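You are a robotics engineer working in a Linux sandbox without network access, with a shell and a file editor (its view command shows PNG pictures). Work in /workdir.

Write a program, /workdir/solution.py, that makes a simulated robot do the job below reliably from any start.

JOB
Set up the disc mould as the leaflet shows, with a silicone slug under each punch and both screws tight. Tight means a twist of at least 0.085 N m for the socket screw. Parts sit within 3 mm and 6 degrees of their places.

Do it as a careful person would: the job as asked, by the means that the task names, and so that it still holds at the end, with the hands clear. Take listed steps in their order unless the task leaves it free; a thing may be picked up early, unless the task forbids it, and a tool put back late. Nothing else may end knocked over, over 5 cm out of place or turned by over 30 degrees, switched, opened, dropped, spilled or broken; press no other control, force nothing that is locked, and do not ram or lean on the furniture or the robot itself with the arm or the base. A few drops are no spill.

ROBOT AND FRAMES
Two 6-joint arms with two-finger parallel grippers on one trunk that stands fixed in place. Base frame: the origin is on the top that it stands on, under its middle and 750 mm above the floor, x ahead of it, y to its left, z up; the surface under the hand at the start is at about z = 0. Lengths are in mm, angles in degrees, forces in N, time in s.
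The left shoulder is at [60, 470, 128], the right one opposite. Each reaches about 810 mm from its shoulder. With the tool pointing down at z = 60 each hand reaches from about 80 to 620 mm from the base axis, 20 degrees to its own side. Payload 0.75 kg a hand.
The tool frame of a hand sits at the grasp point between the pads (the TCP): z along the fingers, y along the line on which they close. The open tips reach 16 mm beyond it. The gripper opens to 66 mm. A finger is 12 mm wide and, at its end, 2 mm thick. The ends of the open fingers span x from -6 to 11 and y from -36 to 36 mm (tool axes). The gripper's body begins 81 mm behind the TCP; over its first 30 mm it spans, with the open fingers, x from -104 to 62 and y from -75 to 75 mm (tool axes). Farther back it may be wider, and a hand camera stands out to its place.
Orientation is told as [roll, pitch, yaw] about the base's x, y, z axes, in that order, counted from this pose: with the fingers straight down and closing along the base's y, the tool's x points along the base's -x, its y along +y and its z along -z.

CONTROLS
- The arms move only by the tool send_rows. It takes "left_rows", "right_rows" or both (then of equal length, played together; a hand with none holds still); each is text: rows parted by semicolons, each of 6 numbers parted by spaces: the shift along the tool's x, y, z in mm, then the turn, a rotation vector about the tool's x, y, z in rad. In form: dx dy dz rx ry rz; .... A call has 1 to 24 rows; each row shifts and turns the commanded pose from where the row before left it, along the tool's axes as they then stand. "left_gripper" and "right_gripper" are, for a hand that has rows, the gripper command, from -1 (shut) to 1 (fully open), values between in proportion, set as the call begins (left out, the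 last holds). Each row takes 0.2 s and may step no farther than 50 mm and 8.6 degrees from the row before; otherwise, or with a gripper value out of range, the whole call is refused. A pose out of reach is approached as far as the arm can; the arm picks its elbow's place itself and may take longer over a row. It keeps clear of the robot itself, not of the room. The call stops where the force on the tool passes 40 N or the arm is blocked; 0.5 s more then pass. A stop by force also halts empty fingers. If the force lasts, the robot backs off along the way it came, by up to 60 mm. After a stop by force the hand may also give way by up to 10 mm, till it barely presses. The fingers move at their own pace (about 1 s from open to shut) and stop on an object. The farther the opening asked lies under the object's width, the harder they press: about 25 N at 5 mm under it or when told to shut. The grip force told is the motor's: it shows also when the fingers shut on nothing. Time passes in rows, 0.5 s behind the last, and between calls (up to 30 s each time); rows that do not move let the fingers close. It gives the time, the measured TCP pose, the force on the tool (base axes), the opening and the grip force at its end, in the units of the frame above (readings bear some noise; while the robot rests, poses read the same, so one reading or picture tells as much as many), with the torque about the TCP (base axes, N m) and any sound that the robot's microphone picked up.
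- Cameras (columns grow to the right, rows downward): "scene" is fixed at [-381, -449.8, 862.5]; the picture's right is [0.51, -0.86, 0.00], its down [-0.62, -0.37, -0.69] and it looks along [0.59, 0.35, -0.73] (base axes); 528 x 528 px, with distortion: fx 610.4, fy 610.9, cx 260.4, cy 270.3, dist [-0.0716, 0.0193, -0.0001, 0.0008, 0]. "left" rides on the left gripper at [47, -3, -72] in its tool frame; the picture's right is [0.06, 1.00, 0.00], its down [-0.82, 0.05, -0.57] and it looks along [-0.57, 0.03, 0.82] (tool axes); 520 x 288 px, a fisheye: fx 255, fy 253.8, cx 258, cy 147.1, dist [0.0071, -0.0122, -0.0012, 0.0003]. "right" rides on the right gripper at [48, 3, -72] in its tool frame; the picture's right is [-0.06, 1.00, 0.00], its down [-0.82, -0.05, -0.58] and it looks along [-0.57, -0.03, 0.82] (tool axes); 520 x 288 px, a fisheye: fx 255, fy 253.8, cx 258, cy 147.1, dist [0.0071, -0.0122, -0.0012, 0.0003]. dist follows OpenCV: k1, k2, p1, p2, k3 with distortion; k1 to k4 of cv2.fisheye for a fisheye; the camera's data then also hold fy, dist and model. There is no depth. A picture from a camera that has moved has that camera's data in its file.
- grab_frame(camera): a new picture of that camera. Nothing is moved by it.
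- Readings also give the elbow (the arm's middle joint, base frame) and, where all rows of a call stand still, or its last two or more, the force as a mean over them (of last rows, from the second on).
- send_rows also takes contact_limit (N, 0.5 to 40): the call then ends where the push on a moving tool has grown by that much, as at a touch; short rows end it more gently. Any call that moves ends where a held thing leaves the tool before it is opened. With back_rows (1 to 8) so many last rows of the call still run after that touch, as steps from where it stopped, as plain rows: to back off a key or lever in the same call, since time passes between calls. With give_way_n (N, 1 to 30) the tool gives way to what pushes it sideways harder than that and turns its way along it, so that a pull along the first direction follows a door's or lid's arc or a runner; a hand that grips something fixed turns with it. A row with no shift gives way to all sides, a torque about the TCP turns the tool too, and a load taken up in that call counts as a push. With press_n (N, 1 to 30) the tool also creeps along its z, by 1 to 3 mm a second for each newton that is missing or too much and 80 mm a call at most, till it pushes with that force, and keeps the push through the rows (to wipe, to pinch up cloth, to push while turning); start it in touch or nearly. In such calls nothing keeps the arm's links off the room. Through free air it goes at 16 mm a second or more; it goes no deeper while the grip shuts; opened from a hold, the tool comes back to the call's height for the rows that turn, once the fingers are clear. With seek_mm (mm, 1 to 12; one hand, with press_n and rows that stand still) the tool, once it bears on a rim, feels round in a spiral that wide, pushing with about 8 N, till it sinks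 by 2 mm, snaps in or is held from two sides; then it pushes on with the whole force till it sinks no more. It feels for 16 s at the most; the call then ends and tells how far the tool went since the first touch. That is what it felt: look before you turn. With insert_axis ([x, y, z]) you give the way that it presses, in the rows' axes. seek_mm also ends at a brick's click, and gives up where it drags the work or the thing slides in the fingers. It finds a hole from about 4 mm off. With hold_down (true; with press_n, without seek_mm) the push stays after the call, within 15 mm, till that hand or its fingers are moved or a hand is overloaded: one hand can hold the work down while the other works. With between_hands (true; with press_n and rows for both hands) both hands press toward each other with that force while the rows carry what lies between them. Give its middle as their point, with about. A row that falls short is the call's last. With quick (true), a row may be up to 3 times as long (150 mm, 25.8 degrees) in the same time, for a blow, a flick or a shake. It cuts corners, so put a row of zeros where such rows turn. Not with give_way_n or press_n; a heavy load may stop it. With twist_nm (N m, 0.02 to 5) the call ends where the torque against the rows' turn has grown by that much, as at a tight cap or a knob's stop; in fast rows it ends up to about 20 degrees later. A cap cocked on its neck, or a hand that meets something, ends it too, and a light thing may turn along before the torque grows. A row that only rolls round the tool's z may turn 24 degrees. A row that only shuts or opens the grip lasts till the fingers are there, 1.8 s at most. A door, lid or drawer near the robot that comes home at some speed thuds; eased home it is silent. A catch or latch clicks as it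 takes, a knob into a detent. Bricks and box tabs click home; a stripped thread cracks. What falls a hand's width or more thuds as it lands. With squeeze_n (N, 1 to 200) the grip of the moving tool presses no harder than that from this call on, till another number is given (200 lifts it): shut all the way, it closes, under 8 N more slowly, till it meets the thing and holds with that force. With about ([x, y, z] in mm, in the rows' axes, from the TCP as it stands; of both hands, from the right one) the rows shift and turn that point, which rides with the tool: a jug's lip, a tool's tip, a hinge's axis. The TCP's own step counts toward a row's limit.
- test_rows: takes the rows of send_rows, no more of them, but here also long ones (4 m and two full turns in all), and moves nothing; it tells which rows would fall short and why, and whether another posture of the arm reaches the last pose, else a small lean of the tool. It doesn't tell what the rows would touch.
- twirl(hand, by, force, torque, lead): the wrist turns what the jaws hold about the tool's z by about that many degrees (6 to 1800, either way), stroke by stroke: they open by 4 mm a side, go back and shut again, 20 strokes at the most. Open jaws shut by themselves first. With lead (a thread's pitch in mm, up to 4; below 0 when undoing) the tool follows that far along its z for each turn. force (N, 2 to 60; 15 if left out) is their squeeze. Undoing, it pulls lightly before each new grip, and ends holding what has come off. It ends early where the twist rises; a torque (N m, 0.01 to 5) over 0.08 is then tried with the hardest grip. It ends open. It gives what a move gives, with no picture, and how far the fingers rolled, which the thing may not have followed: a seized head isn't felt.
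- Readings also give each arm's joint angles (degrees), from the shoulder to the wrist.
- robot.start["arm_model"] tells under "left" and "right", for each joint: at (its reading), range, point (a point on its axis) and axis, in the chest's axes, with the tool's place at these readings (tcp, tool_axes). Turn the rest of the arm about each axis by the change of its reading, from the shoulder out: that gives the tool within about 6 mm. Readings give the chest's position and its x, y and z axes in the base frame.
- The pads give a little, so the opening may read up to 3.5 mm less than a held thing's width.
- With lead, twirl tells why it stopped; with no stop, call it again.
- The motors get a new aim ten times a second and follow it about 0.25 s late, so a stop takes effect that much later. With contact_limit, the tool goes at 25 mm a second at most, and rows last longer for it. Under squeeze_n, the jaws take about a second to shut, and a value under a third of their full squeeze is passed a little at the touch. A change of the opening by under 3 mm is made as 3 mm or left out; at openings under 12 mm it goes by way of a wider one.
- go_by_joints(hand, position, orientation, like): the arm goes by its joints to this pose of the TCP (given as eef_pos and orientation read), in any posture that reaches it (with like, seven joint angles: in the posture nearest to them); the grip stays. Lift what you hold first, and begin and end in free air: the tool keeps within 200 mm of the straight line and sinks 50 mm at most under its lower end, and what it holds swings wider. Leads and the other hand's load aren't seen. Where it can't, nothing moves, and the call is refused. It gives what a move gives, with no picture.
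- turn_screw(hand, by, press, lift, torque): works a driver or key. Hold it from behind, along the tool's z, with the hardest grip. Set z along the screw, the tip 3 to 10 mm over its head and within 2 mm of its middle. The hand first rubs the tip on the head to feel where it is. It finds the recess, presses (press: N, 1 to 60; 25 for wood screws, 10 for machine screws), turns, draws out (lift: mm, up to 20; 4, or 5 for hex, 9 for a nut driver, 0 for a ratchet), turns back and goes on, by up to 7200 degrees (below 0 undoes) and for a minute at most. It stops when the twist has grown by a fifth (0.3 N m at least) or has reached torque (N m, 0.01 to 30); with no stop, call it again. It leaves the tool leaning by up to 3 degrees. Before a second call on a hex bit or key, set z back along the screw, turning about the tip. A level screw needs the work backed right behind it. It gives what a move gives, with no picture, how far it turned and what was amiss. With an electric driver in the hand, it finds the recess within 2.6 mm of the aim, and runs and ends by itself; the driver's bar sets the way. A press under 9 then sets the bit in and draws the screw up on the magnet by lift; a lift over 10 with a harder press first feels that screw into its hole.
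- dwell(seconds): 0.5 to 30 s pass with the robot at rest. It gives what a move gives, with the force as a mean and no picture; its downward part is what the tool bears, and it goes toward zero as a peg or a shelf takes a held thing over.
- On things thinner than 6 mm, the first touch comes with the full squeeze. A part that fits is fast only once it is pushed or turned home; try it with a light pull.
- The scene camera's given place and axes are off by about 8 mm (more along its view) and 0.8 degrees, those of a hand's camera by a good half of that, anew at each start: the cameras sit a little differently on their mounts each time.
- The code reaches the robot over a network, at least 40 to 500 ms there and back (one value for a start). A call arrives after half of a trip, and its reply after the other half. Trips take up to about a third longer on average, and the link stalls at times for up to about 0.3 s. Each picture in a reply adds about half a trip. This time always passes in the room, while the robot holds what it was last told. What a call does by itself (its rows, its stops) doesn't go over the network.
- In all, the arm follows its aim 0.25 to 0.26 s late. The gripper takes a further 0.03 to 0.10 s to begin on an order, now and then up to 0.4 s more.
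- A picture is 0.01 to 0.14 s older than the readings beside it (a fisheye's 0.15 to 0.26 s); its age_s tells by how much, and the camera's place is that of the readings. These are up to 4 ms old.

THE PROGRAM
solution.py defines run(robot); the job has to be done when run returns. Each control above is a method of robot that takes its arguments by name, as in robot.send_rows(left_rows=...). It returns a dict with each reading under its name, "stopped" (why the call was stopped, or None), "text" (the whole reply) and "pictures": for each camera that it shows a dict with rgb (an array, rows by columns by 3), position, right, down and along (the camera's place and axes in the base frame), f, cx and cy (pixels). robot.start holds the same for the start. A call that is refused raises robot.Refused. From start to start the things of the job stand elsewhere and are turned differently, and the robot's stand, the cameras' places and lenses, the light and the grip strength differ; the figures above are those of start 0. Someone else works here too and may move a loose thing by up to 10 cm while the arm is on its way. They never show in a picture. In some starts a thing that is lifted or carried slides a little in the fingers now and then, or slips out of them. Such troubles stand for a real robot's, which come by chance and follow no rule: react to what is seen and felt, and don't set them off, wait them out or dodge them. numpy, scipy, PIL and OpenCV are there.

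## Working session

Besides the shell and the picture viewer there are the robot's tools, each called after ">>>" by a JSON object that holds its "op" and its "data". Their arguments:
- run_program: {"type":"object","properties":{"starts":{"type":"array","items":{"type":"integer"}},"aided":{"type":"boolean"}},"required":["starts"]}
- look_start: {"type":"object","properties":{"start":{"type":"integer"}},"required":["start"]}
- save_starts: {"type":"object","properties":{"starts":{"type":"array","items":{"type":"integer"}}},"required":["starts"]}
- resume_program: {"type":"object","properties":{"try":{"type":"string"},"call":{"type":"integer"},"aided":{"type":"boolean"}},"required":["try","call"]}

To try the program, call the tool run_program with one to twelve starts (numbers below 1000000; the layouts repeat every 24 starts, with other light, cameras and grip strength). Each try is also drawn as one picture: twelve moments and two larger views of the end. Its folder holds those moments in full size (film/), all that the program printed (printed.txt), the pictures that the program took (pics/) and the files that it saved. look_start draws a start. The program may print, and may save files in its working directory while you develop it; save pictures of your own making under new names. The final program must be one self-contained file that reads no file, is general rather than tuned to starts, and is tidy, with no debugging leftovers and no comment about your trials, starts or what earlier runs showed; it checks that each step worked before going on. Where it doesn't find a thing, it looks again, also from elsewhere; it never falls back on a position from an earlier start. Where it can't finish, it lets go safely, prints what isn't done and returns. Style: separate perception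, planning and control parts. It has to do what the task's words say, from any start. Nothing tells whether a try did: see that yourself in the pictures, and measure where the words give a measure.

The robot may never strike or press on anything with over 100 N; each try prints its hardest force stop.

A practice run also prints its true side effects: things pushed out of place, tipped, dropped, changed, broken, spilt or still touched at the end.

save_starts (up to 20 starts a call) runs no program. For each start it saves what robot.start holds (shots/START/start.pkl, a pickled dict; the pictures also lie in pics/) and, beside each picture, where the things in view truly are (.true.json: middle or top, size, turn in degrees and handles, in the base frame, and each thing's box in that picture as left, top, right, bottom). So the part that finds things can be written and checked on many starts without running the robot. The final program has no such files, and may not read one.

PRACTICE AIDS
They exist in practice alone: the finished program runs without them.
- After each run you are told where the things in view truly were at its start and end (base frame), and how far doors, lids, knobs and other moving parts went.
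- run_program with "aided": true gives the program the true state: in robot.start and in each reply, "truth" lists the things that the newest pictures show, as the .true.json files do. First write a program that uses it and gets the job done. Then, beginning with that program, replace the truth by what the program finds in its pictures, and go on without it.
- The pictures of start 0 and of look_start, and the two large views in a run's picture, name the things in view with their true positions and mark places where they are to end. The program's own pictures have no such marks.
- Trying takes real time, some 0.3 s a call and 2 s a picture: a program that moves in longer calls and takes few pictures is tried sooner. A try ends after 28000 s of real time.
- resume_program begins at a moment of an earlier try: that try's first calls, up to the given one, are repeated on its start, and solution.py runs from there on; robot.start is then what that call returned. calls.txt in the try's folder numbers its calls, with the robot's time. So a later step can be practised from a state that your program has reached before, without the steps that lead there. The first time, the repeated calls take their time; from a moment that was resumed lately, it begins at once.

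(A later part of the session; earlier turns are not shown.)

```bash
cd /workdir && cat src/60_fitter*
```

```text
# ======================================================================================================
# Control: going about, and looking round
# ======================================================================================================

class Hands:
    """Both hands. One is at work while the other is parked."""

    def __init__(self, robot, bench):
        self.bench = bench
        self.of = {side: Hand(robot, side, bench.calibration) for side in SIDES}
        self.at_work = None

    @property
    def carrier(self):
        """The hand that holds a part, if one does."""
        return next((hand for hand in self.of.values() if hand.held), None)

    def use(self, side):
        """The hand of this side, with the other one out of its way."""
        if self.at_work and self.at_work.side != side:
            self.park()
        self.at_work = self.of[side]
        return self.at_work

    def space(self, obstacles):
        return Space(self.at_work.side, [*self.bench.things(), *obstacles], self.at_work.opening, self.at_work.held)

    def travel(self, tool, obstacles=()):
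        hand = self.at_work
        path = self.space(obstacles).path(hand.arm.joints(hand.tool), hand.arm.joints(tool))
        hand.swing(*[hand.calibration.joints(hand.side, hand.arm.tool(joints)) for joints in path])

    def park(self):
        if self.at_work:
            self.travel(self.at_work.arm.tool(PARK))
            self.at_work = None

    def withdraw(self):
        """Backs the hand at work away from a trouble, and notes where it has lost a part."""
        hand = self.at_work
        if hand is None:
            return
        hand.relax()
        if hand.held and hand.opening < 2:
            hand.held, self.bench.missed_at = None, carry(hand.tool, PINCH)
        if not hand.held and hand.squeeze > 5:
            hand.set_opening(hand.opening + 14)
        hand.rise(np.clip(150 - hand.tool[2, 3], 0, 45))

    def pictures_from(self, tools, least_gap, obstacles=()):
        """Yields a picture from each of these poses that is free."""
        for tool, gap in zip(tools, self.space(obstacles).postures(tools)[1]):
            if gap > least_gap:
                self.travel(tool, obstacles)
                yield self.at_work.look()

    def look_from(self, side, tools):
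        hand = self.use(side)
        if hand.opening < WIDEST_OPENING - 6:
            self.travel(hand.arm.tool(NEAR_VIEW + WAIST * np.clip(hand.joints[0], 20, 90)))
            hand.set_opening(WIDEST_OPENING)
        return list(self.pictures_from(tools, 22))

    def look_over(self, side, shift=0.0):
        """Pictures of all the bench that one hand can see."""
        return self.look_from(side, [self.of[side].arm.tool(joints + WAIST * shift) for joints in SURVEY[side]])

    def look_at(self, place, side=None):
        """Pictures of a place from near by; with the nearer hand, unless one is named."""
        side = side or ("left" if place[1] > 0 else "right")
        return self.look_from(side, views_of(self.of[side].arm, place))


def mount_of(start, side):
    """The camera's pose on the gripper as the robot tells it."""
    data = start["pictures"][side]
    axes = Rotation.from_matrix(np.c_[data["right"], data["down"], data["along"]]).as_matrix()
    return inv(read_pose(start, side)) @ pose(data["position"], axes)


class Scout:
    """Takes the hand cameras round until the bench's things are known."""

    def __init__(self, hands, start):
        self.hands, self.bench, self.start = hands, hands.bench, start

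    def calibrate(self):
        """Finds the cameras' mounts and the bolster. Returns the pictures that it took, for each side."""
        hands, calibration, pictures = self.hands, self.bench.calibration, {}
        calibration.sightings.clear()
        calibration.mounts.clear()
        for side in SIDES:
            pictures[side] = hands.look_over(side)
            calibration.set_mount(side, *fit_mount(pictures[side], mount_of(self.start, side)))
            for picture in pictures[side]:
                picture.mask_fingers(calibration.mount(side))
        for shift in (8, -8, None):
            if self.bench.find_mould(pictures["left"] + pictures["right"]):
                return pictures
            for side in SIDES if shift else ():
                pictures[side] += hands.look_over(side, shift)
        raise Trouble("the bolster is not in sight")

    def survey(self):
        """Calibrates the arms and finds everything."""
        bench = self.bench
        for hand in self.hands.of.values():
            if hand is not self.hands.at_work:
                hand.swing(PARK)
        pictures = self.calibrate()
        bench.find_rack(pictures["right"])
        bench.find_leaflet(pictures["left"] + pictures["right"])
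        for side in SIDES[::-1]:
            close = self.hands.look_at(bench.mould.place, side)
            bench.learn_from(bench.mould, close + pictures[side])
            pictures[side] += close
        if bench.rack:
            bench.learn_from(bench.rack, pictures["right"])
        for shape in (RETAINER, PRESS_PLATE):
            bench.find_spares(shape, 1, pictures["left"])
            for plate in bench.spares(shape):
                bench.learn_from(plate, pictures["left"])
        bench.find_leaflet(pictures["left"] + pictures["right"])
        bench.find_key(pictures["right"])
        for shape in (INSERT, PUNCH, SLUG):
            bench.find_spares(shape, len(POCKETS), pictures[HANDLING[shape].side])

    def rounds(self, shape):
        """Yields pictures: of the place where a part was last missed, then of the whole bench from several sides."""
        first, second = sorted(SIDES, key=lambda side: side != HANDLING[shape].side)
        place, self.bench.missed_at = self.bench.missed_at, None
        if place is not None:
            yield self.hands.look_at(place)
        for side, shift in ((first, 0), (second, 0), (first, 9)):
            yield self.hands.look_over(side, shift)

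    def provide(self, shape, count):
        """Looks for parts of a shape, standing or fallen, while fewer than this count are known."""
        bench = self.bench
        for pictures in self.rounds(shape) if len(bench.spares(shape)) < count else ():
            if shape in RACKED:
                bench.find_in_rack(shape, pictures)
            bench.find_spares(shape, count, pictures, least_support=0.2)
            for suspect in bench.candidates(shape, pictures, fallen=True)[:2] if len(bench.spares(shape)) < count else ():
                if len(bench.spares(shape)) < count:
                    close = self.hands.look_at(suspect.middle)
                    bench.find_spares(shape, count, close if len(close) > 1 else close + pictures, fallen=True,
                                      least_support=0.4)
            if len(bench.spares(shape)) >= count:
                return
        if not bench.spares(shape):
            raise Absent(f"no {shape.name} is in sight")

    def search_mould(self):
        """Looks for the mould with an empty hand, while the other keeps what it holds."""
        sides = [side for side, hand in self.hands.of.items() if not hand.held]
        if not any(self.bench.find_mould_again(self.hands.look_over(side, shift)) for shift in (0, 9) for side in sides):
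            raise MouldMoved("the mould is not in sight")

    def inspect(self, seat, felt):
        """Looks into a seat. Returns whether its part is home, and else the part, if it sits there high or cocked.

        That the hand has just felt the part go home counts as much as one picture.
        """
        bench, member = self.bench, Thing(seat.shape, seat.at(seat.home))
        hand = self.hands.at_work or self.hands.use(HANDLING[seat.shape].side)
        highest = Thing(seat.shape, bench.mould.pose @ seat.at(seat.home if felt else seat.rim))
        top = carry(bench.mould.pose, (*seat.place, max(seat.home + seat.shape.height, seat.rim)))
        votes, views = int(felt), []
        for picture in itertools.chain([hand.look()] if felt else [],
                                       self.hands.pictures_from(views_over(hand.arm, top), 6, [highest])):
            mould = bench.see_mould_with(picture, member)
            if mould is not None:
                views.append((picture, mould))
                votes += bench.judge(picture, mould, member, felt)
            if votes > 1:
                return True, None
        if not views and not felt:
            raise MouldMoved("the mould is not where it was")
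        for picture, mould in views:
            fit = bench.see_member(picture, mould, member, rise=seat.rim - seat.home + 3, cocked=True)
            note('  cocked %.2f %.2f' % (fit.score, fit.seen), pose_gap(fit.pose, member.pose) * DEG)  #DEV
            if fit.score > 0.7 and fit.seen > 0.4:
                home = norm(fit.pose[:3, 3] - member.place) < 3 and tilt_of(fit.pose) < 6
                return home, None if home else Thing(seat.shape, mould @ fit.pose)
        return votes > 0, None


# ======================================================================================================
# Control: taking, setting in, tightening
# ======================================================================================================

class Fitter:
    """Handles the parts."""

    # Where the foot is aimed, from the hole as seen, at one attempt after another.
    AIMS = ((0, 0), (0, 0), *ring(0, 0, 0, 1.2, 4)[0][:, :2], (0, 0), *ring(0, 0, 0, 2.2, 6)[0][:, :2])
    SNUG_TWIST, TIGHT_TWIST = 0.06, 0.085

    def __init__(self, hands):
        self.hands, self.bench = hands, hands.bench
        self.failed_grasps = []
        self.was_at_seat = False

    def take(self, seat, parts, look=True):
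        """Takes one of these parts for a seat and lifts it."""
        bench, shape = self.bench, seat.shape
        grasp = plan_grasp(bench, seat, parts, self.failed_grasps)
        self.failed_grasps.append(grasp)
        hand, part, (part_tool, width) = self.hands.use(grasp.side), grasp.part, grip_on(shape, grasp.lean)
        seen, over = bench.pose_of(part), overhang(shape, inv(part_tool))
        note(' take', shape.name, grasp.side, grasp.lean, grasp.spin, seen[:3, 3], round(tilt_of(seen)))  #DEV
        hand.set_opening(width + OPENING_ROOM)
        self.hands.travel(drawn_back(grasp.tool(seen), over + HOVER))
        if look:
            seen = bench.see_spare(hand.look(), part)
        if look and seen is not None:
            hand.slide(drawn_back(grasp.tool(seen), over + 6))
            seen = bench.see_spare(hand.look(), part, seen)
        if seen is None:
            bench.refute(part)
            raise Absent(f"the {shape.name} is not where it was")
        tool, frame = grasp.tool(seen), grasp.frame(seen)
        hand.slide(tool, 6)
        if hand.home_in(carry(tool, PINCH)) > 3:
            raise Trouble(f"the fingers do not get to the {shape.name}")
        hand.set_opening(0)
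        note('  shut', hand.opening, hand.squeeze, carry(hand.tool, PINCH) - carry(tool, PINCH))  #DEV
        if not hand.grips(width):
            bench.refute(part)
            raise Absent(f"the fingers have missed the {shape.name}")
        bench.forget(part)
        self.failed_grasps.remove(grasp)
        in_hand = shifted(inv(tool) @ frame, (carry(inv(hand.tool) @ tool, PINCH) - PINCH) * (1, 0, 1))
        hand.held = Held(shape, in_hand, in_hand, width)
        hand.rise(LIFT)

    def see_held(self, picture):
        hand = self.hands.at_work
        if hand.opening < 2:
            raise Trouble(f"the {hand.held.shape.name} has slipped out")
        if self.bench.see_held(picture, hand.held) < 0.35 or not hand.grips(hand.held.width):
            raise Askew(f"the {hand.held.shape.name} lies askew in the hand")

    def see_hole(self, seat, mould=None):
        """Looks at the held part and at the mould. Returns the mould's pose as it suits this seat."""
        bench, hand = self.bench, self.hands.at_work
        picture = hand.look()
        self.see_held(picture)
        blockers = [hand.held.seen_from(bench.calibration.mount(hand.side))]
        seen = bench.see_holder(picture, bench.mould, blockers, mould)
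        if seen is None:
            if mould is None:
                raise MouldMoved("the mould is not where it was")
            return mould
        hole = seat.at(seat.rim)[:3, 3]
        rim = carry(seen, hole)
        for member in bench.mould.members:
            if seat.opens_in(member):
                fit = bench.see_member(picture, seen, member, blockers)
                note('  target %.2f %.2f' % (fit.score, fit.seen), carry(fit.pose @ inv(member.pose), hole) - hole)  #DEV
                rim = carry(seen @ fit.pose @ inv(member.pose), hole)
        level = upright(seen)
        return shifted(level, rim - carry(level, hole))

    def beside(self, tool):
        """A pose next to this one, which shows what a held plate hides."""
        options = [shifted(tool, tool[:3, 1] * shift) for shift in (-52, 52)]
        return options[np.argmax(self.hands.space(()).postures(options)[1])]

    def bring_in(self, seat):
        """Carries the held part to its seat and feels its foot into the hole. Returns the probe and the mould's pose."""
        bench, hand = self.bench, self.hands.use(self.hands.carrier.side)
        self.see_held(hand.look())
        held, planned = hand.held, hand.held.pose
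        cost, spin = plan_seating(bench, hand.side, seat, planned, held.width)
        if not np.isfinite(cost):
            raise Askew(f"this grasp of the {seat.shape.name} does not suit its seat")

        def part_over(mould, gap):
            if tilt_of(inv(planned) @ held.pose) > 10:
                raise Trouble(f"the {seat.shape.name} has turned in the fingers")
            return mould @ seat.at(seat.rim + gap) @ flat_pose(0, 0, spin)

        flat, over = isinstance(seat.shape, Block), part_over(bench.mould.pose, HOVER) @ inv(held.pose)
        self.hands.travel(self.beside(over) if flat else over)
        self.was_at_seat = True
        mould = self.see_hole(seat)
        if flat:
            hand.slide(part_over(mould, HOVER) @ inv(held.pose))
        probe = Probe(hand)
        for aim in self.AIMS:
            hand.slide(part_over(mould, 10) @ inv(held.pose), 8)
            mould = self.see_hole(seat, mould)
            note('  peck', aim, pose_gap(probe.pose, part_over(mould, 0)) * DEG)  #DEV
            if abs(probe.height - mould[2, 3] - seat.rim - 10) > 5 or tilt_of(probe.pose) > 1.2:
                hand.slide(part_over(mould, 10) @ inv(held.pose), 8)
            if probe.enter(shifted(part_over(mould, 0), (*aim, 0))):
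                return probe, mould
            probe.back_off()
        raise Askew(f"the {seat.shape.name} does not go in")

    def set_in(self, seat):
        """Sets the held part into its seat and lets go. Tells whether it was felt to go home."""
        probe, mould = self.bring_in(seat)
        bottom = mould[2, 3] + seat.home + seat.fall
        tolerance, beyond = 3.5 if seat.shape is SCREW else 1.5, 6 if seat.shape is PUNCH else 2
        probe.sink(bottom - beyond)
        for radius in (2.0, 4.0, 4.0):
            if probe.height > bottom + tolerance:
                probe.wiggle(radius, 1.0 if isinstance(seat.shape, Block) else 4.0)
                probe.sink(bottom - beyond)
        note('  sunk to %.1f' % (probe.height - mould[2, 3]))  #DEV
        if seat.shape is PUNCH and probe.height < bottom - 4.5:
            raise NoSlug("there is no slug under the punch")
        felt = probe.height < bottom + tolerance + 1 and probe.hand.grips(probe.held.width)
        self.let_go()
        return felt

    def let_go(self):
        hand, held = self.hands.at_work, self.hands.at_work.held
        hand.relax()
        hand.set_opening(held.width + HANDLING[held.shape].slack)
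        hand.held = None
        hand.rise(overhang(held.shape, held.pose) + HOVER)

    def put_down(self):
        """Puts the held part on a free place of the bench."""
        hand = self.hands.use(self.hands.carrier.side)
        rest = plan_rest(self.bench, hand.side, hand.held)
        note(' put down', rest[:3, 3], round(tilt_of(rest)), round(lean_of(hand.held.pose)))  #DEV
        self.hands.travel(shifted(rest, UP * (HOVER + 8)) @ inv(hand.held.pose))
        hand.slide(shifted(rest, UP * 9) @ inv(hand.held.pose), 8)
        probe = Probe(hand)
        probe.sink(rest[2, 3] - 3)
        self.bench.loose.append(Thing(hand.held.shape, on_bench(hand.held.shape, probe.pose)))
        self.let_go()

    def see_screw(self, screw):
        """Where the foot of a screw is that stands in the mould. Its known height rises if it is seen to be higher."""
        picture = self.hands.at_work.look()
        mould = self.bench.see_holder(picture, self.bench.mould)
        if mould is None:
            raise MouldMoved("the mould is not where it was")
        fit = self.bench.see_member(picture, mould, screw, rise=4.0)
        note('  screw %.2f %.2f' % (fit.score, fit.seen), fit.pose[:3, 3] - screw.place, screw.place[2], true_of(Seat(SCREW, screw.place[:2], 0, 0), self.bench))  #DEV
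        if fit.score < 0.55:
            return carry(mould, screw.place)
        if fit.pose[2, 3] > screw.place[2] + 1.2:
            screw.place[2] = fit.pose[2, 3]
        return carry(mould, (*fit.pose[:2, 3], screw.place[2]))

    def come_to_screw(self, screw):
        """Brings the better hand over a screw, ready to turn it."""
        mould = self.bench.mould.pose
        side, first, last = plan_strokes(self.bench.things(without=screw), carry(mould, (*screw.place[:2], SCREW_HOME)))
        hand = self.hands.use(side)
        note(' turn', side, first, last)  #DEV
        hand.set_opening(TURNING_OPENING + 6)
        self.hands.travel(turning_pose(carry(mould, screw.place) + UP * HOVER, first))
        return Turner(hand, self.see_screw(screw), first, last)

    def look_again(self, turner, screw):
        turner.hand.slide(shifted(turner.start, UP * 15), 8)
        turner.foot = self.see_screw(screw)

    def run_down(self, turner, screw, height):
        """Turns a screw until it is seen to be down to a height."""
        for _ in range(4):
            for _ in range(min(int(np.ceil((screw.place[2] - height) / turner.advance)), 5)):
                turner.stroke(Turner.QUICK)
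                drop = min(turner.advance, screw.place[2] - SCREW_HOME)
                screw.place[2] -= drop
                turner.foot = turner.foot - UP * drop
            self.look_again(turner, screw)
            if screw.place[2] < height + 0.05:
                return
        raise Trouble("the screw does not go down")

    def start_screw(self, screw):
        turner = self.come_to_screw(screw)
        self.run_down(turner, screw, SCREW_HOME + 3.5)
        turner.hand.rise(HOVER)

    def tighten(self, screw):
        """Runs a screw down and turns on while the fingers slip on its head. Tells whether the twist asked for was felt.

        The screw creeps on under the slipping fingers, and the weaker their squeeze, the more strokes that takes.
        """
        turner = self.come_to_screw(screw)
        self.run_down(turner, screw, SCREW_HOME)
        turner.reaches(self.SNUG_TWIST, 5)
        for count in range(int(np.clip(37 - turner.squeeze, 6, 16))):
            if count % 5 == 0:
                self.look_again(turner, screw)
            turner.stroke(Turner.SLOW)
        tight = turner.reaches(self.TIGHT_TWIST, 4)
        self.look_again(turner, screw)
        if screw.place[2] > SCREW_HOME + 0.05:
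            raise Trouble("the screw is not down")
        turner.hand.rise(HOVER)
        return tight
```

```bash
cd /workdir && cat src/50_hand* src/52_insert* src/70_job* src/90_run*
```

```text
# ======================================================================================================
# Control: one hand
# ======================================================================================================

def read_pose(reply, side):
    angles = Rotation.from_euler("xyz", reply[f"{side}_orientation"], degrees=True)
    return pose(reply[f"{side}_eef_pos"], angles.as_matrix() @ TOOL_DOWN)


def rows_between(commands):
    return [step_of(inv(a) @ b) for a, b in zip(commands, commands[1:])]


class Hand:
    """Takes a hand to true poses. Its commands lead the soft joints by their sag and their friction."""

    FRICTION = np.array([0.17, 0.7, 0.33, 0.2, 0.25, 0.2])
    ROWS_PER_CALL = 24

    def __init__(self, robot, side, calibration):
        self.robot, self.side, self.calibration = robot, side, calibration
        self.arm = calibration.arms[side]
        self.reply = robot.start
        self.command = read_pose(self.reply, side)
        self.heading = np.zeros(6)
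        self.held = None

    @property
    def joints(self):
        return self.arm.joints(read_pose(self.reply, self.side))

    @property
    def tool(self):
        return self.calibration.tool(self.side, self.joints)

    @property
    def opening(self):
        return self.reply[f"{self.side}_finger_gap"]

    @property
    def squeeze(self):
        return self.reply[f"{self.side}_gripper_force"]

    @property
    def force(self):
        return np.array(self.reply[f"{self.side}_ft_force"])

    def grips(self, width):
        """Whether the shut fingers are on a thing of this width."""
        return -3.8 < self.opening - width < 1.8

    def call(self, control, **arguments):
        """Calls a control of the robot. Returns why it was stopped, if it was."""
        try:
            self.reply = control(**arguments)
        except self.robot.Refused as refusal:
            raise Trouble(f"the {self.side} arm refused a move: {refusal}") from None
        if self.reply["stopped"]:
            self.command = read_pose(self.reply, self.side)
        return self.reply["stopped"]

    def send(self, rows, **options):
        """Sends rows. Returns why they were stopped, if they were."""
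        for first in range(0, len(rows), self.ROWS_PER_CALL):
            part = rows[first:first + self.ROWS_PER_CALL]
            text = "; ".join(" ".join(f"{value:.5f}" for value in row) for row in part)
            stopped = self.call(self.robot.send_rows, **{f"{self.side}_rows": text}, **options)
            if stopped:
                return stopped
            for row in part:
                self.command = self.command @ step_pose(row)
        return None

    def insist(self, stopped):
        if stopped:
            raise Trouble(f"the {self.side} arm was {stopped}")

    def set_opening(self, opening):
        self.send(np.zeros((1, 6)), **{f"{self.side}_gripper": float(np.clip(2 * opening / WIDEST_OPENING - 1, -1, 1))})

    def command_for(self, joints):
        _, points, _ = self.arm.chain(joints)
        reach = norm((points[4] - points[1])[:2]) / 450
        return self.arm.tool(joints + np.array([0, -0.9 * reach, -0.47, 0, -0.15, 0]) + self.FRICTION * self.heading)

    def rows_along(self, path):
        """Rows that take the joint readings along a path."""
        before, commands = self.joints, [self.command]
        for joints in path:
            moves = np.abs(joints - before) > 0.04
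            self.heading = np.where(moves, np.sign(joints - before), self.heading)
            before, start = np.where(moves, joints, before), commands[-1]
            step = step_of(inv(start) @ self.command_for(joints))
            count = int(max(norm(step[:3]) / 48, norm(step[3:]) / 0.147)) + 1
            commands += [start @ step_pose(step * (k + 1) / count) for k in range(count)]
        return rows_between(commands)

    def follow(self, path):
        """Follows a path of joint readings, and comes to rest."""
        self.insist(self.send([*self.rows_along(path), np.zeros(6)]))

    def relax(self):
        """Commands the arm to stay where it is, so that it presses on nothing."""
        self.heading[:] = 0
        self.insist(self.send(self.rows_along([self.joints])))

    def regain_step(self):
        """Relaxes the arm by a command that is not a step from the last one, since a sum of rows drifts."""
        self.heading[:] = 0
        command = self.command_for(self.joints)
        angles = Rotation.from_matrix(command[:3, :3] @ TOOL_DOWN).as_euler("xyz", degrees=True)
        try:
            self.insist(self.call(self.robot.go_by_joints, hand=self.side, position=command[:3, 3].tolist(),
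                                  orientation=angles.tolist(), like=self.reply[f"{self.side}_joint angles"]))
            self.command = command
        except Trouble:
            self.relax()

    def swing(self, *stations):
        """Goes through these joint readings in free air."""
        self.regain_step()
        stations = (self.joints,) + stations
        self.follow([joints for a, b in zip(stations, stations[1:]) for joints in self.arm.between(a, b)])

    def slide(self, target, pace=12.0):
        """Goes straight to a true pose, by so many mm a row."""
        start = self.tool
        step = step_of(inv(start) @ target)
        count = int(max(norm(step[:3]), 200 * norm(step[3:])) / pace) + 1
        self.follow([self.calibration.joints(self.side, start @ step_pose(step * (k + 1) / count)) for k in range(count)])

    def rise(self, height):
        self.slide(shifted(self.tool, UP * height), 8)

    def turn_joints(self, turns, **options):
        """Turns the joints' commands by these degrees, one row each. The other joints keep theirs, and stay stuck.

        Returns why it was stopped, if it was.
        """
        aim, commands = self.arm.joints(self.command), [self.command]
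        for change in turns:
            heading = np.where(np.abs(change) > 1e-6, np.sign(change), self.heading)
            aim = aim + change + 0.8 * self.FRICTION * (heading - self.heading)
            self.heading = heading
            commands.append(self.arm.tool(aim))
        return self.send(rows_between(commands), **options)

    def nudge(self, *turns):
        self.insist(self.turn_joints(turns))

    def slopes(self, point):
        """Shift of a point of the tool, and turn of the tool, per degree of each joint."""
        tool = self.tool
        return self.arm.jacobian(self.arm.joints(tool), carry(tool, point))

    def home_in(self, target):
        """Takes the point between the fingertips to a place near by. Returns what it still misses by."""
        for attempt in range(6):
            miss, slopes = target - carry(self.tool, PINCH), self.slopes(PINCH)
            turns = steering(slopes, miss)
            turns *= norm(slopes[:3] * turns, axis=0) > 0.7 + 0.1 * attempt
            if not turns.any():
                break
            self.nudge(np.clip(0.7 * turns, -0.8, 0.8))
        if self.heading.any():
            self.relax()
        return norm(target - carry(self.tool, PINCH))

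    def look(self):
        data = self.robot.grab_frame(camera=self.side)["pictures"][self.side]
        picture = Picture(data, self.side, self.joints, self.opening)
        if self.side in self.calibration.mounts:
            picture.mask_fingers(self.calibration.mount(self.side))
        return picture


# ======================================================================================================
# Control: setting a held part into a hole, and turning a screw
# ======================================================================================================

class Probe:
    """Fine moves of a held part's foot, made with as few joints as will do.

    The force readings are too rough for light parts. A touch shows instead as a lag: the foot stays behind its
    command, and the soft arm presses with about 1.5 N for each millimetre of it. Sideways the wrist gives easily,
    so a chamfer guides the part.
    """

    TOUCH = 3.0
    ENTRY = 2.6
    MOST_FORCE = 10.0

    def __init__(self, hand):
        self.hand, self.held = hand, hand.held
        self.free_lag = self.lag

    @property
    def pose(self):
        return self.hand.tool @ self.held.pose

    @property
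    def height(self):
        return self.pose[2, 3]

    @property
    def lag(self):
        hand = self.hand
        return carry(hand.arm.tool(hand.joints) - hand.command, self.held.place)[2]

    @property
    def slopes(self):
        return self.hand.slopes(self.held.place)

    def bears(self, lag):
        """Whether the foot stays so far behind, or the force on it is more than friction accounts for."""
        return self.lag - self.free_lag > lag or self.hand.force[2] > self.MOST_FORCE

    def back_off(self):
        """Lifts the foot clear, by the shoulder alone."""
        height = self.height + 5
        for _ in range(8):
            if self.height > height:
                break
            self.hand.nudge(SHOULDER * 5 / self.slopes[2, 1])

    def enter(self, goal):
        """Comes down by the shoulder while waist and wrist steer. Tells whether the foot went in at the goal pose."""
        flat = isinstance(self.held.shape, Block)
        self.free_lag, tolerance = np.inf, 0.6
        for _ in range(36):
            before, slopes, off = self.height, self.slopes, pose_gap(goal, self.pose)
            gap = -off[2]
            if gap < -self.ENTRY:
                return True
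            if gap < 1.5 and not np.isfinite(self.free_lag):
                self.free_lag = self.lag
            if self.bears(self.TOUCH if gap < 1.5 else 2 * self.TOUCH):
                return False
            steer = steering(slopes, off[:3], off[5] if flat else None) * (1 - SHOULDER)
            miss = norm((slopes @ steer)[[0, 1, 5]] * (1, 1, 65 * flat))
            steers = miss > (0.4 if gap > 0.8 else 1.1)
            waits = gap < 4 and miss > tolerance and steers
            tolerance += 0.12 * waits
            down = 0 if waits else np.clip(gap - 2.5, 1.7, 3)
            self.hand.nudge(np.clip(0.6 * steer, -0.8, 0.8) * steers - SHOULDER * down / slopes[2, 1])
            note('     gap %.1f miss %.1f down %.1f lag %.1f' % (gap, miss, down, self.lag - self.free_lag), (self.pose - goal)[:3, 3], self.hand.force[2])  #DEV
            if down and goal[2, 3] + 0.8 < self.height < before - 0.8:
                self.free_lag = self.lag
        return False

    def sink(self, height):
        """Goes straight down to a height, or until it bears on something."""
        for _ in range(40):
            if self.height < height or self.bears(self.TOUCH + 1):
                break
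            self.hand.nudge(np.linalg.solve(self.slopes, np.r_[0, 0, -2.2, 0, 0, 0]))
        note('     sunk %.1f lag %.1f' % (self.height - height, self.lag - self.free_lag), self.hand.force[2])  #DEV

    def wiggle(self, radius, twist):
        """Leans round a circle by waist and wrist, and twists to and fro by some degrees."""
        slopes = self.slopes
        across, along = radius / norm(slopes[:2, 0]), radius / norm(slopes[:3, 4])
        offsets = [np.sin(angle / 4) * (WAIST * across * np.cos(angle) + PITCH * along * np.sin(angle)
                                        + ROLL * twist * np.sin(1.5 * angle)) for angle in np.linspace(0, 4 * np.pi, 17)]
        self.hand.nudge(*np.diff(offsets, axis=0))


class Turner:
    """Turns a screw with the fingertips, stroke by stroke. The wrist alone moves, so that the arm keeps its height."""

    SLOW, QUICK = 8.0, 21.0   # degrees a row

    def __init__(self, hand, foot, first, last):
        self.hand, self.foot, self.first, self.span = hand, foot, first, first - last
        self.squeeze = 0.0

    @property
    def start(self):
        return turning_pose(self.foot, self.first)

    @property
    def advance(self):
        """How far one stroke takes a free screw down."""
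        return SCREW_PITCH * self.span / 360

    def roll(self, degrees, pace, **options):
        """Rolls clockwise around the point between the fingertips. Returns why it was stopped, if it was."""
        arm, count = self.hand.arm, int(abs(degrees) / pace) + 1
        path = [self.hand.joints]
        centre = carry(arm.tool(path[0]), PINCH)
        for _ in range(count):
            joints = path[-1] + ROLL * arm.sign * degrees / count
            point = carry(arm.tool(joints), PINCH)
            joints[3:5] += np.linalg.solve(arm.jacobian(joints, point)[:2, 3:5], (centre - point)[:2])
            path.append(joints)
        return self.hand.turn_joints([*np.diff(path, axis=0), np.zeros(6)], quick=pace > self.SLOW, **options)

    def stroke(self, pace, **options):
        """Grips the head, rolls, opens and rolls back. Tells whether the twist asked for has ended the roll."""
        hand = self.hand
        if norm(pose_gap(hand.tool, self.start)[:3]) > 4:
            hand.slide(self.start, 5)
        hand.regain_step()
        miss = hand.home_in(carry(self.start, PINCH))
        hand.set_opening(0)
        gripped, self.squeeze, before = hand.grips(2 * SCREW.radius), hand.squeeze, hand.joints[5]
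        was = hand.opening, carry(hand.tool, PINCH) - carry(self.start, PINCH)  #DEV
        stopped = gripped and self.roll(self.span, pace, **options)
        note('  stroke', pace, options, '%.1f' % miss, *was, self.squeeze, hand.opening, carry(hand.tool, PINCH) - carry(self.start, PINCH), 'turned %.0f' % abs(hand.joints[5] - before), stopped and stopped[:90])  #DEV
        if stopped:
            hand.relax()
        hand.set_opening(TURNING_OPENING)
        if not gripped:
            raise Absent("the fingers find no screw's head")
        hand.insist(self.roll((before - hand.joints[5]) * hand.arm.sign, self.QUICK))
        return "torque grew" in (stopped or "")

    def reaches(self, twist, strokes):
        """Whether the screw bears this twist, in N m, within so many strokes."""
        return any(self.stroke(self.SLOW, twist_nm=twist) for _ in range(strokes))


# ======================================================================================================
# The job
# ======================================================================================================

SEATS = ([Seat(INSERT, place, 28.0, 10.0) for place in POCKETS[::-1]]
         + [Seat(RETAINER, PLATE_MIDDLE, 49.6, 28.0)]
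         + [Seat(SCREW, place, 40.0, 26.0) for place in SCREW_HOLES]
         + [Seat(SLUG, place, 49.6, 30.3, fall=14.5) for place in POCKETS]
         + [Seat(PUNCH, place, 49.6, 41.2) for place in POCKETS]
         + [Seat(PILLAR, place, 40.0, 10.0) for place in PILLAR_HOLES]
         + [Seat(PRESS_PLATE, PLATE_MIDDLE, 89.3, 68.0)]
         + [Seat(THERMOMETER, THERMOMETER_HOLE, 28.0, 10.0)])


@dataclass(frozen=True)
class Step:
    action: str
    seat: Seat = None

    def __str__(self):
        if self.seat is None:
            return f"{self.action} the bench"
        return f"{self.action} the {self.seat.shape.name} at {self.seat.place}"


def leaflet_steps():
    """The steps in the leaflet's order. Both screws are started before either is tightened."""
    steps, screws = [Step("survey")], [seat for seat in SEATS if seat.shape is SCREW]
    for seat in SEATS:
        steps += [Step("set in", seat)] + [Step("start", seat)] * (seat in screws)
        if seat is screws[-1]:
            steps += [Step("tighten", screw) for screw in screws[::-1]]
    return steps


class Job:
    """Works through the steps, and recovers from their troubles."""

    ATTEMPTS = 10

    def __init__(self, robot):
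        self.bench = Bench(Calibration({side: Arm(side) for side in SIDES}))
        self.hands = Hands(robot, self.bench)
        self.scout, self.fitter = Scout(self.hands, robot.start), Fitter(self.hands)
        self.members = {}
        self.done = set()

    @property
    def open_steps(self):
        return [step for step in leaflet_steps() if step not in self.done]

    def set_in(self, seat):
        """Gets a part into its seat and sees that it is home. A part that was lost there is looked for first."""
        fitter, felt = self.fitter, False
        if not self.hands.carrier and not fitter.was_at_seat:
            self.fetch(seat)
        if self.hands.carrier:
            felt = fitter.set_in(seat)
        home, cocked = (True, None) if felt and seat.shape is SCREW else self.scout.inspect(seat, felt)
        fitter.was_at_seat = cocked is not None
        if cocked:
            fitter.take(seat, [cocked], look=False)
        if not home:
            raise Trouble(f"the {seat.shape.name} is not home")
        self.members[seat] = Thing(seat.shape, seat.at(seat.home))
        self.bench.mould.members.append(self.members[seat])

    def fetch(self, seat):
        try:
            self.scout.provide(seat.shape, sum(other.shape is seat.shape and other not in self.members for other in SEATS))
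        except Absent:
            self.fitter.was_at_seat = True
            raise
        self.fitter.take(seat, self.bench.spares(seat.shape))

    def doubt(self, seat):
        """Takes back that a seat is filled, until a look shows it to be."""
        self.bench.mould.members.remove(self.members.pop(seat))
        self.done -= {step for step in self.done if step.seat is seat}
        self.fitter.was_at_seat = True
        self.bench.missed_at = self.bench.mould.place

    def do(self, step):
        if step.action == "survey":
            self.scout.survey()
        elif step.action == "set in":
            self.set_in(step.seat)
        elif step.action == "start":
            self.fitter.start_screw(self.members[step.seat])
        elif not self.fitter.tighten(self.members[step.seat]):
            print(f"Not confirmed: the screw at {step.seat.place} is down, but the fingers slip before its twist is felt.")
        self.done.add(step)

    def recover(self, step, trouble):
        self.hands.withdraw()
        if isinstance(trouble, MouldMoved):
            self.scout.search_mould()
        if isinstance(trouble, Askew) and self.hands.carrier:
            self.fitter.put_down()
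        if isinstance(trouble, NoSlug):
            self.doubt(next(seat for seat in SEATS if seat.shape is SLUG and seat.place == step.seat.place))
        if isinstance(trouble, Absent) and step.action == "start":
            self.doubt(step.seat)

    def work(self):
        failures, trouble = Counter(), None
        while self.open_steps:
            step = self.open_steps[0]
            note('==', step, 'recover' if trouble else '')  #DEV
            checkpoint(self, step, trouble)  #DEV
            try:
                if trouble:
                    self.recover(step, trouble)
                else:
                    self.do(step)
                trouble = None
            except Trouble as error:
                note('TROUBLE', type(error).__name__, error)  #DEV
                trouble = error
                failures[step] += 1
                if failures[step] >= self.ATTEMPTS:
                    raise

    def stand_down(self):
        """Puts down what a hand still holds, and takes the hands clear."""
        for _ in range(3):
            try:
                self.hands.withdraw()
                if self.hands.carrier:
                    self.fitter.put_down()
                self.hands.park()
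                return
            except Trouble as trouble:
                print(f"While taking the hands clear: {trouble}.")
        if self.hands.carrier and self.hands.carrier is self.hands.at_work:
            Probe(self.hands.carrier).sink(0)
            self.fitter.let_go()


def run(robot):
    job = Job(robot)
    try:
        job.work()
    except Trouble as trouble:
        print(f"Stopped: {trouble}.")
    try:
        job.stand_down()
    except Trouble as trouble:
        print(f"The hands are not clear: {trouble}.")
    print("Not done: " + "; ".join(map(str, job.open_steps)) + "." if job.open_steps else "The mould is set up.")
```

```bash
cd /workdir && cat dev/e20.py dev/devlib.py tmp/p2.py tmp/p1.py tmp/lay.py
```

```text
RESUME=None
def checkpoint(job,step,trouble):
    robot=job.hands.of['left'].robot;k=leaflet_steps().index(step);robot.tag='%d %s'%(k,step)
    if not trouble and k not in SAVED:
        SAVED.add(k);save_state(job,robot,'state%d.pkl'%k);open('steps.txt','a').write('%d %s call %d\n'%(k,step,robot.n))
        if k==1: note('cal',[job.bench.calibration.errors[h][:8] for h in SIDES]);note([(t.shape.name[:4],t.place[:2].round().tolist()) for t in job.bench.things()])
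        if k%4==1: finish(job,robot)
    if trouble: print(k,str(trouble)[:44])
SAVED=set()
def finish(job,robot): dump(robot,cal=(job.bench.calibration.errors,job.bench.calibration.mounts),B=job.bench.mould and job.bench.mould.pose)
def run(robot):
    import traceback
    robot=Spy(robot);job=Job(robot)
    try:
        if RESUME:
            job=load_state(robot,'/workdir/runs/%s/state%d.pkl'%RESUME)
        prepare(job,robot)
        try: job.work()
        except Trouble as e: note('END',e);print('END',robot.tag,str(e)[:60])
        job.stand_down();print('open',len(job.open_steps))
    except Exception: note(traceback.format_exc());print('CRASH',robot.tag)
    finally: finish(job,robot)
def prepare(job,robot): pass


# ---- dev only ----
import pickle
np.set_printoptions(precision=2,suppress=True,linewidth=200)
LOG=[];TXT=[]
def note(*a): TXT.append('%4d '%(LOG[-1]['n'] if LOG else 0)+' '.join(str(x) for x in a))
class Spy:
    def __init__(s,robot): s._r=robot;s.start=robot.start;s.Refused=robot.Refused;s.last=robot.start;s.n=0;s.tag=''
    def __getattr__(s,name):
        f=getattr(s._r,name)
        def g(**k):
            r=f(**k);s.n+=1
            if name=='grab_frame': LOG.append(dict(kind='pic',n=s.n,tag=s.tag,h=k['camera'],r=s.last,pic=r['pictures'][k['camera']],truth=r.get('truth')))
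            else:
                rr={a:b for a,b in r.items() if a!='pictures'};LOG.append(dict(kind=name,n=s.n,k=k,r=rr,tag=s.tag))
                if name!='test_rows': s.last=rr
            return r
        return g
def dump(robot,**extra):
    pickle.dump(dict(log=LOG,start=robot.start,**extra),open('log.pkl','wb'));open('notes.txt','w').write('\n'.join(TXT)+'\n')
def tpose(t): return flat_pose(t['centre'][0],t['centre'][1],t['yaw'],t['foot_top_z'][0])
def nominal_mount(start,h):
    p=start['pictures'][h];return inv(read_pose(start,h))@pose(p['position'],Rotation.from_matrix(np.c_[p['right'],p['down'],p['along']]).as_matrix())
DEG=np.array([1,1,1,57.3,57.3,57.3])
NAMES={'cavity insert':INSERT,'retainer plate':RETAINER,'press plate':PRESS_PLATE,'brass punch':PUNCH,'silicone slug':SLUG,'socket screw':SCREW,'guide pillar':PILLAR,'stem thermometer':THERMOMETER,'mould bolster':BOLSTER}
def true_of(seat,bench):
    T=next((e['truth'] for e in LOG[::-1] if e['kind']=='pic'),None) or [];p=carry(bench.mould.pose,(*seat.place,0))
    return [(t['foot_top_z'],t['tilt'],t['yaw']) for t in T if NAMES.get(t['name']) is seat.shape and norm(t['centre'][:2]-p[:2])<17]
def _fixed():
    d={k:v for k,v in globals().items() if isinstance(v,(Round,Block))}
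    d.update({'seat%d'%k:m for k,m in enumerate(SEATS)});return d
CLASSES=lambda:{k:v for k,v in globals().items() if isinstance(v,type) and v.__module__==__name__}
def save_state(F,robot,name):
    ids={id(v):k for k,v in {**_fixed(),**CLASSES()}.items()};ids[id(robot)]='robot'
    class P(pickle.Pickler):
        def persistent_id(s,o): return ids.get(id(o))
    with open(name,'wb') as f:P(f).dump(F)
def load_state(robot,name):
    d={**_fixed(),**CLASSES(),'robot':robot}
    class U(pickle.Unpickler):
        def persistent_load(s,k): return d[k]
    return U(open(name,'rb')).load()
# fallen parts at random places: can they be brought to the seat?
exec(open('/workdir/tmp/lay.py').read())
rng=np.random.default_rng(int(sys.argv[1]))
for si in map(int,sys.argv[2:]):
  seat=SEATS[si];shape=seat.shape
  for tilt in shape.rests or (0,):
    out=[];T=0
    for trial in range(14):
        n=rng.integers(1,13);b=bench_of(n)
        for s in SEATS[:si]:
            if b.spares(s.shape): b.forget(b.spares(s.shape)[0])
            b.mould.members.append(Thing(s.shape,s.at(s.home)))
        home=b.pose_of(b.spares(shape)[0])[:3,3];b.forget(b.spares(shape)[0])
        while True:
            p=home+(b.mould.place-home)*rng.uniform(0,.6)+rng.normal(0,35,3);t=Thing(shape,resting(shape,p,rng.uniform(0,360),tilt))
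            sk=carry(t.pose,shape.skin())
            if min(o.shape.distance(carry(inv(o.pose),sk)).min() for o in b.things()+list(MAST)+[Thing(ARM_FOOT,pose((60,y,0))) for y in(-470,470)])>3: break
        b.loose.append(t);o='';t0=time.time()
        try:
            for k in range(4):
                g=plan_grasp(b,seat,[t],[]);o+='%s%d'%(g.side[0],g.lean);P=b.pose_of(g.part);b.forget(g.part)
                h=inv(g.tool(P))@g.frame(P);w=grip_on(seat.shape,g.lean)[1]
                if np.isfinite(plan_seating(b,g.side,seat,h,w)[0]): break
                r=plan_rest(b,g.side,Held(seat.shape,h,h,w));t=Thing(seat.shape,r);b.loose.append(t);o+='>%d'%round(tilt_of(r))
            else: o+='LOOP'
        except Trouble as e: o+='X'+str(e)[:8]
        out.append(o);T=max(T,time.time()-t0)
    print(shape.name,tilt,' '.join(out),'%.0fs'%T,flush=True)
exec(open('/workdir/tmp/lay.py').read())
for n in map(int,sys.argv[1:]):
    b=bench_of(n);out=[];T=0
    for seat in SEATS:
        if not b.spares(seat.shape): out.append('-');
        else:
            t0=time.time();o=''
            try:
                for k in range(3):
                    g=plan_grasp(b,seat,b.spares(seat.shape),[]);o+='%s%d'%(g.side[0],g.lean);P=b.pose_of(g.part);b.forget(g.part)
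                    h=inv(g.tool(P))@g.frame(P);w=grip_on(seat.shape,g.lean)[1]
                    if np.isfinite(plan_seating(b,g.side,seat,h,w)[0]): break
                    r=plan_rest(b,g.side,Held(seat.shape,h,h,w));b.loose.append(Thing(seat.shape,r));o+='>(%d,%d)'%tuple(r[:2,3])
            except Trouble as e: o+='X'
            out.append(o);T=max(T,time.time()-t0)
        b.mould.members.append(Thing(seat.shape,seat.at(seat.home)))
        if seat.shape is SCREW:
            m=b.mould.members[-1]
            try: s,f,l=plan_strokes(b.things(without=m),carry(b.mould.pose,(*seat.place,20)));out[-1]+='[%s%d]'%(s[0],f-l)
            except Trouble: out[-1]+='[X]'
    print(n,' '.join(out),'%.0fs'%T,'key' if b.key else '',flush=True)
exec(open('/workdir/dev/off.py').read())
exec(open('/workdir/src/70_job.py').read())
import json,os
def note(*a): pass
NAMES={'cavity insert':INSERT,'retainer plate':RETAINER,'press plate':PRESS_PLATE,'brass punch':PUNCH,'silicone slug':SLUG,'socket screw':SCREW,'guide pillar':PILLAR,'stem thermometer':THERMOMETER,'mould bolster':BOLSTER}
def layout(n):
    c=f'/workdir/tmp/lay{n}.pkl'
    if os.path.exists(c): return pickle.load(open(c,'rb'))
    T={};key=leaf=None
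    for f in glob.glob(f'/workdir/shots/{n}/pics/*.true.json'):
        for t in json.load(open(f))['things']:T[(t['name'],tuple(t['centre']))]=t
    for r in (f'026_start{n}',f'006_start{n}'):
        if os.path.exists(f'/workdir/runs/{r}/log.pkl'):
            d,cal,pics=loadrun(r) if r[1]=='2' else load6(r)[:3]
            pics=[p for p in pics if (getattr(p,"n",0) or 0)<=80]
            for p in pics:
                for t in getattr(p,"truth",0) or []:T.setdefault((t['name'],tuple(t['centre'])),t)
            b=Bench(cal);b.find_leaflet(pics);b.find_key([p for p in pics if p.side=='right'])
            key=b.key and b.key.pose;leaf=b.leaflet and (b.leaflet.shape.width,b.leaflet.pose);break
    out=(list(T.values()),key,leaf);pickle.dump(out,open(c,'wb'));return out
def bench_of(n):
    L,key,leaf=layout(n);b=Bench(Calibration(ARMS));R=[]
    for t in L:
        s=NAMES.get(t['name'])
        if s is BOLSTER: b.mould=Holder(BOLSTER,tpose(t),[Thing(BOLSTER,pose())])
        elif s in (INSERT,RETAINER,PRESS_PLATE,PUNCH,SLUG):
            if all(norm(o.place-tpose(t)[:3,3])>5 for o in b.loose): b.loose.append(Thing(s,tpose(t)))
        elif s in RACKED: R.append((s,np.array(t['centre'][:2],float)))
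    sc=sorted([p for s,p in R if s is SCREW],key=lambda p:-p[1]);th=[p for s,p in R if s is THERMOMETER]
    if sc and th:
        d=th[0]-sc[0];u=d/norm(d);c=th[0]-98*u;b.rack=Holder(RACK,flat_pose(*c,np.degrees(np.arctan2(u[1],u[0]))),b.racked)
    if key is not None: b.key=Thing(KEY_ROOM,key)
    if leaf: b.leaflet=Thing(Block('leaflet','white',80.0,leaf[0],LEAFLET_HEIGHT),leaf[1])
    return b
```

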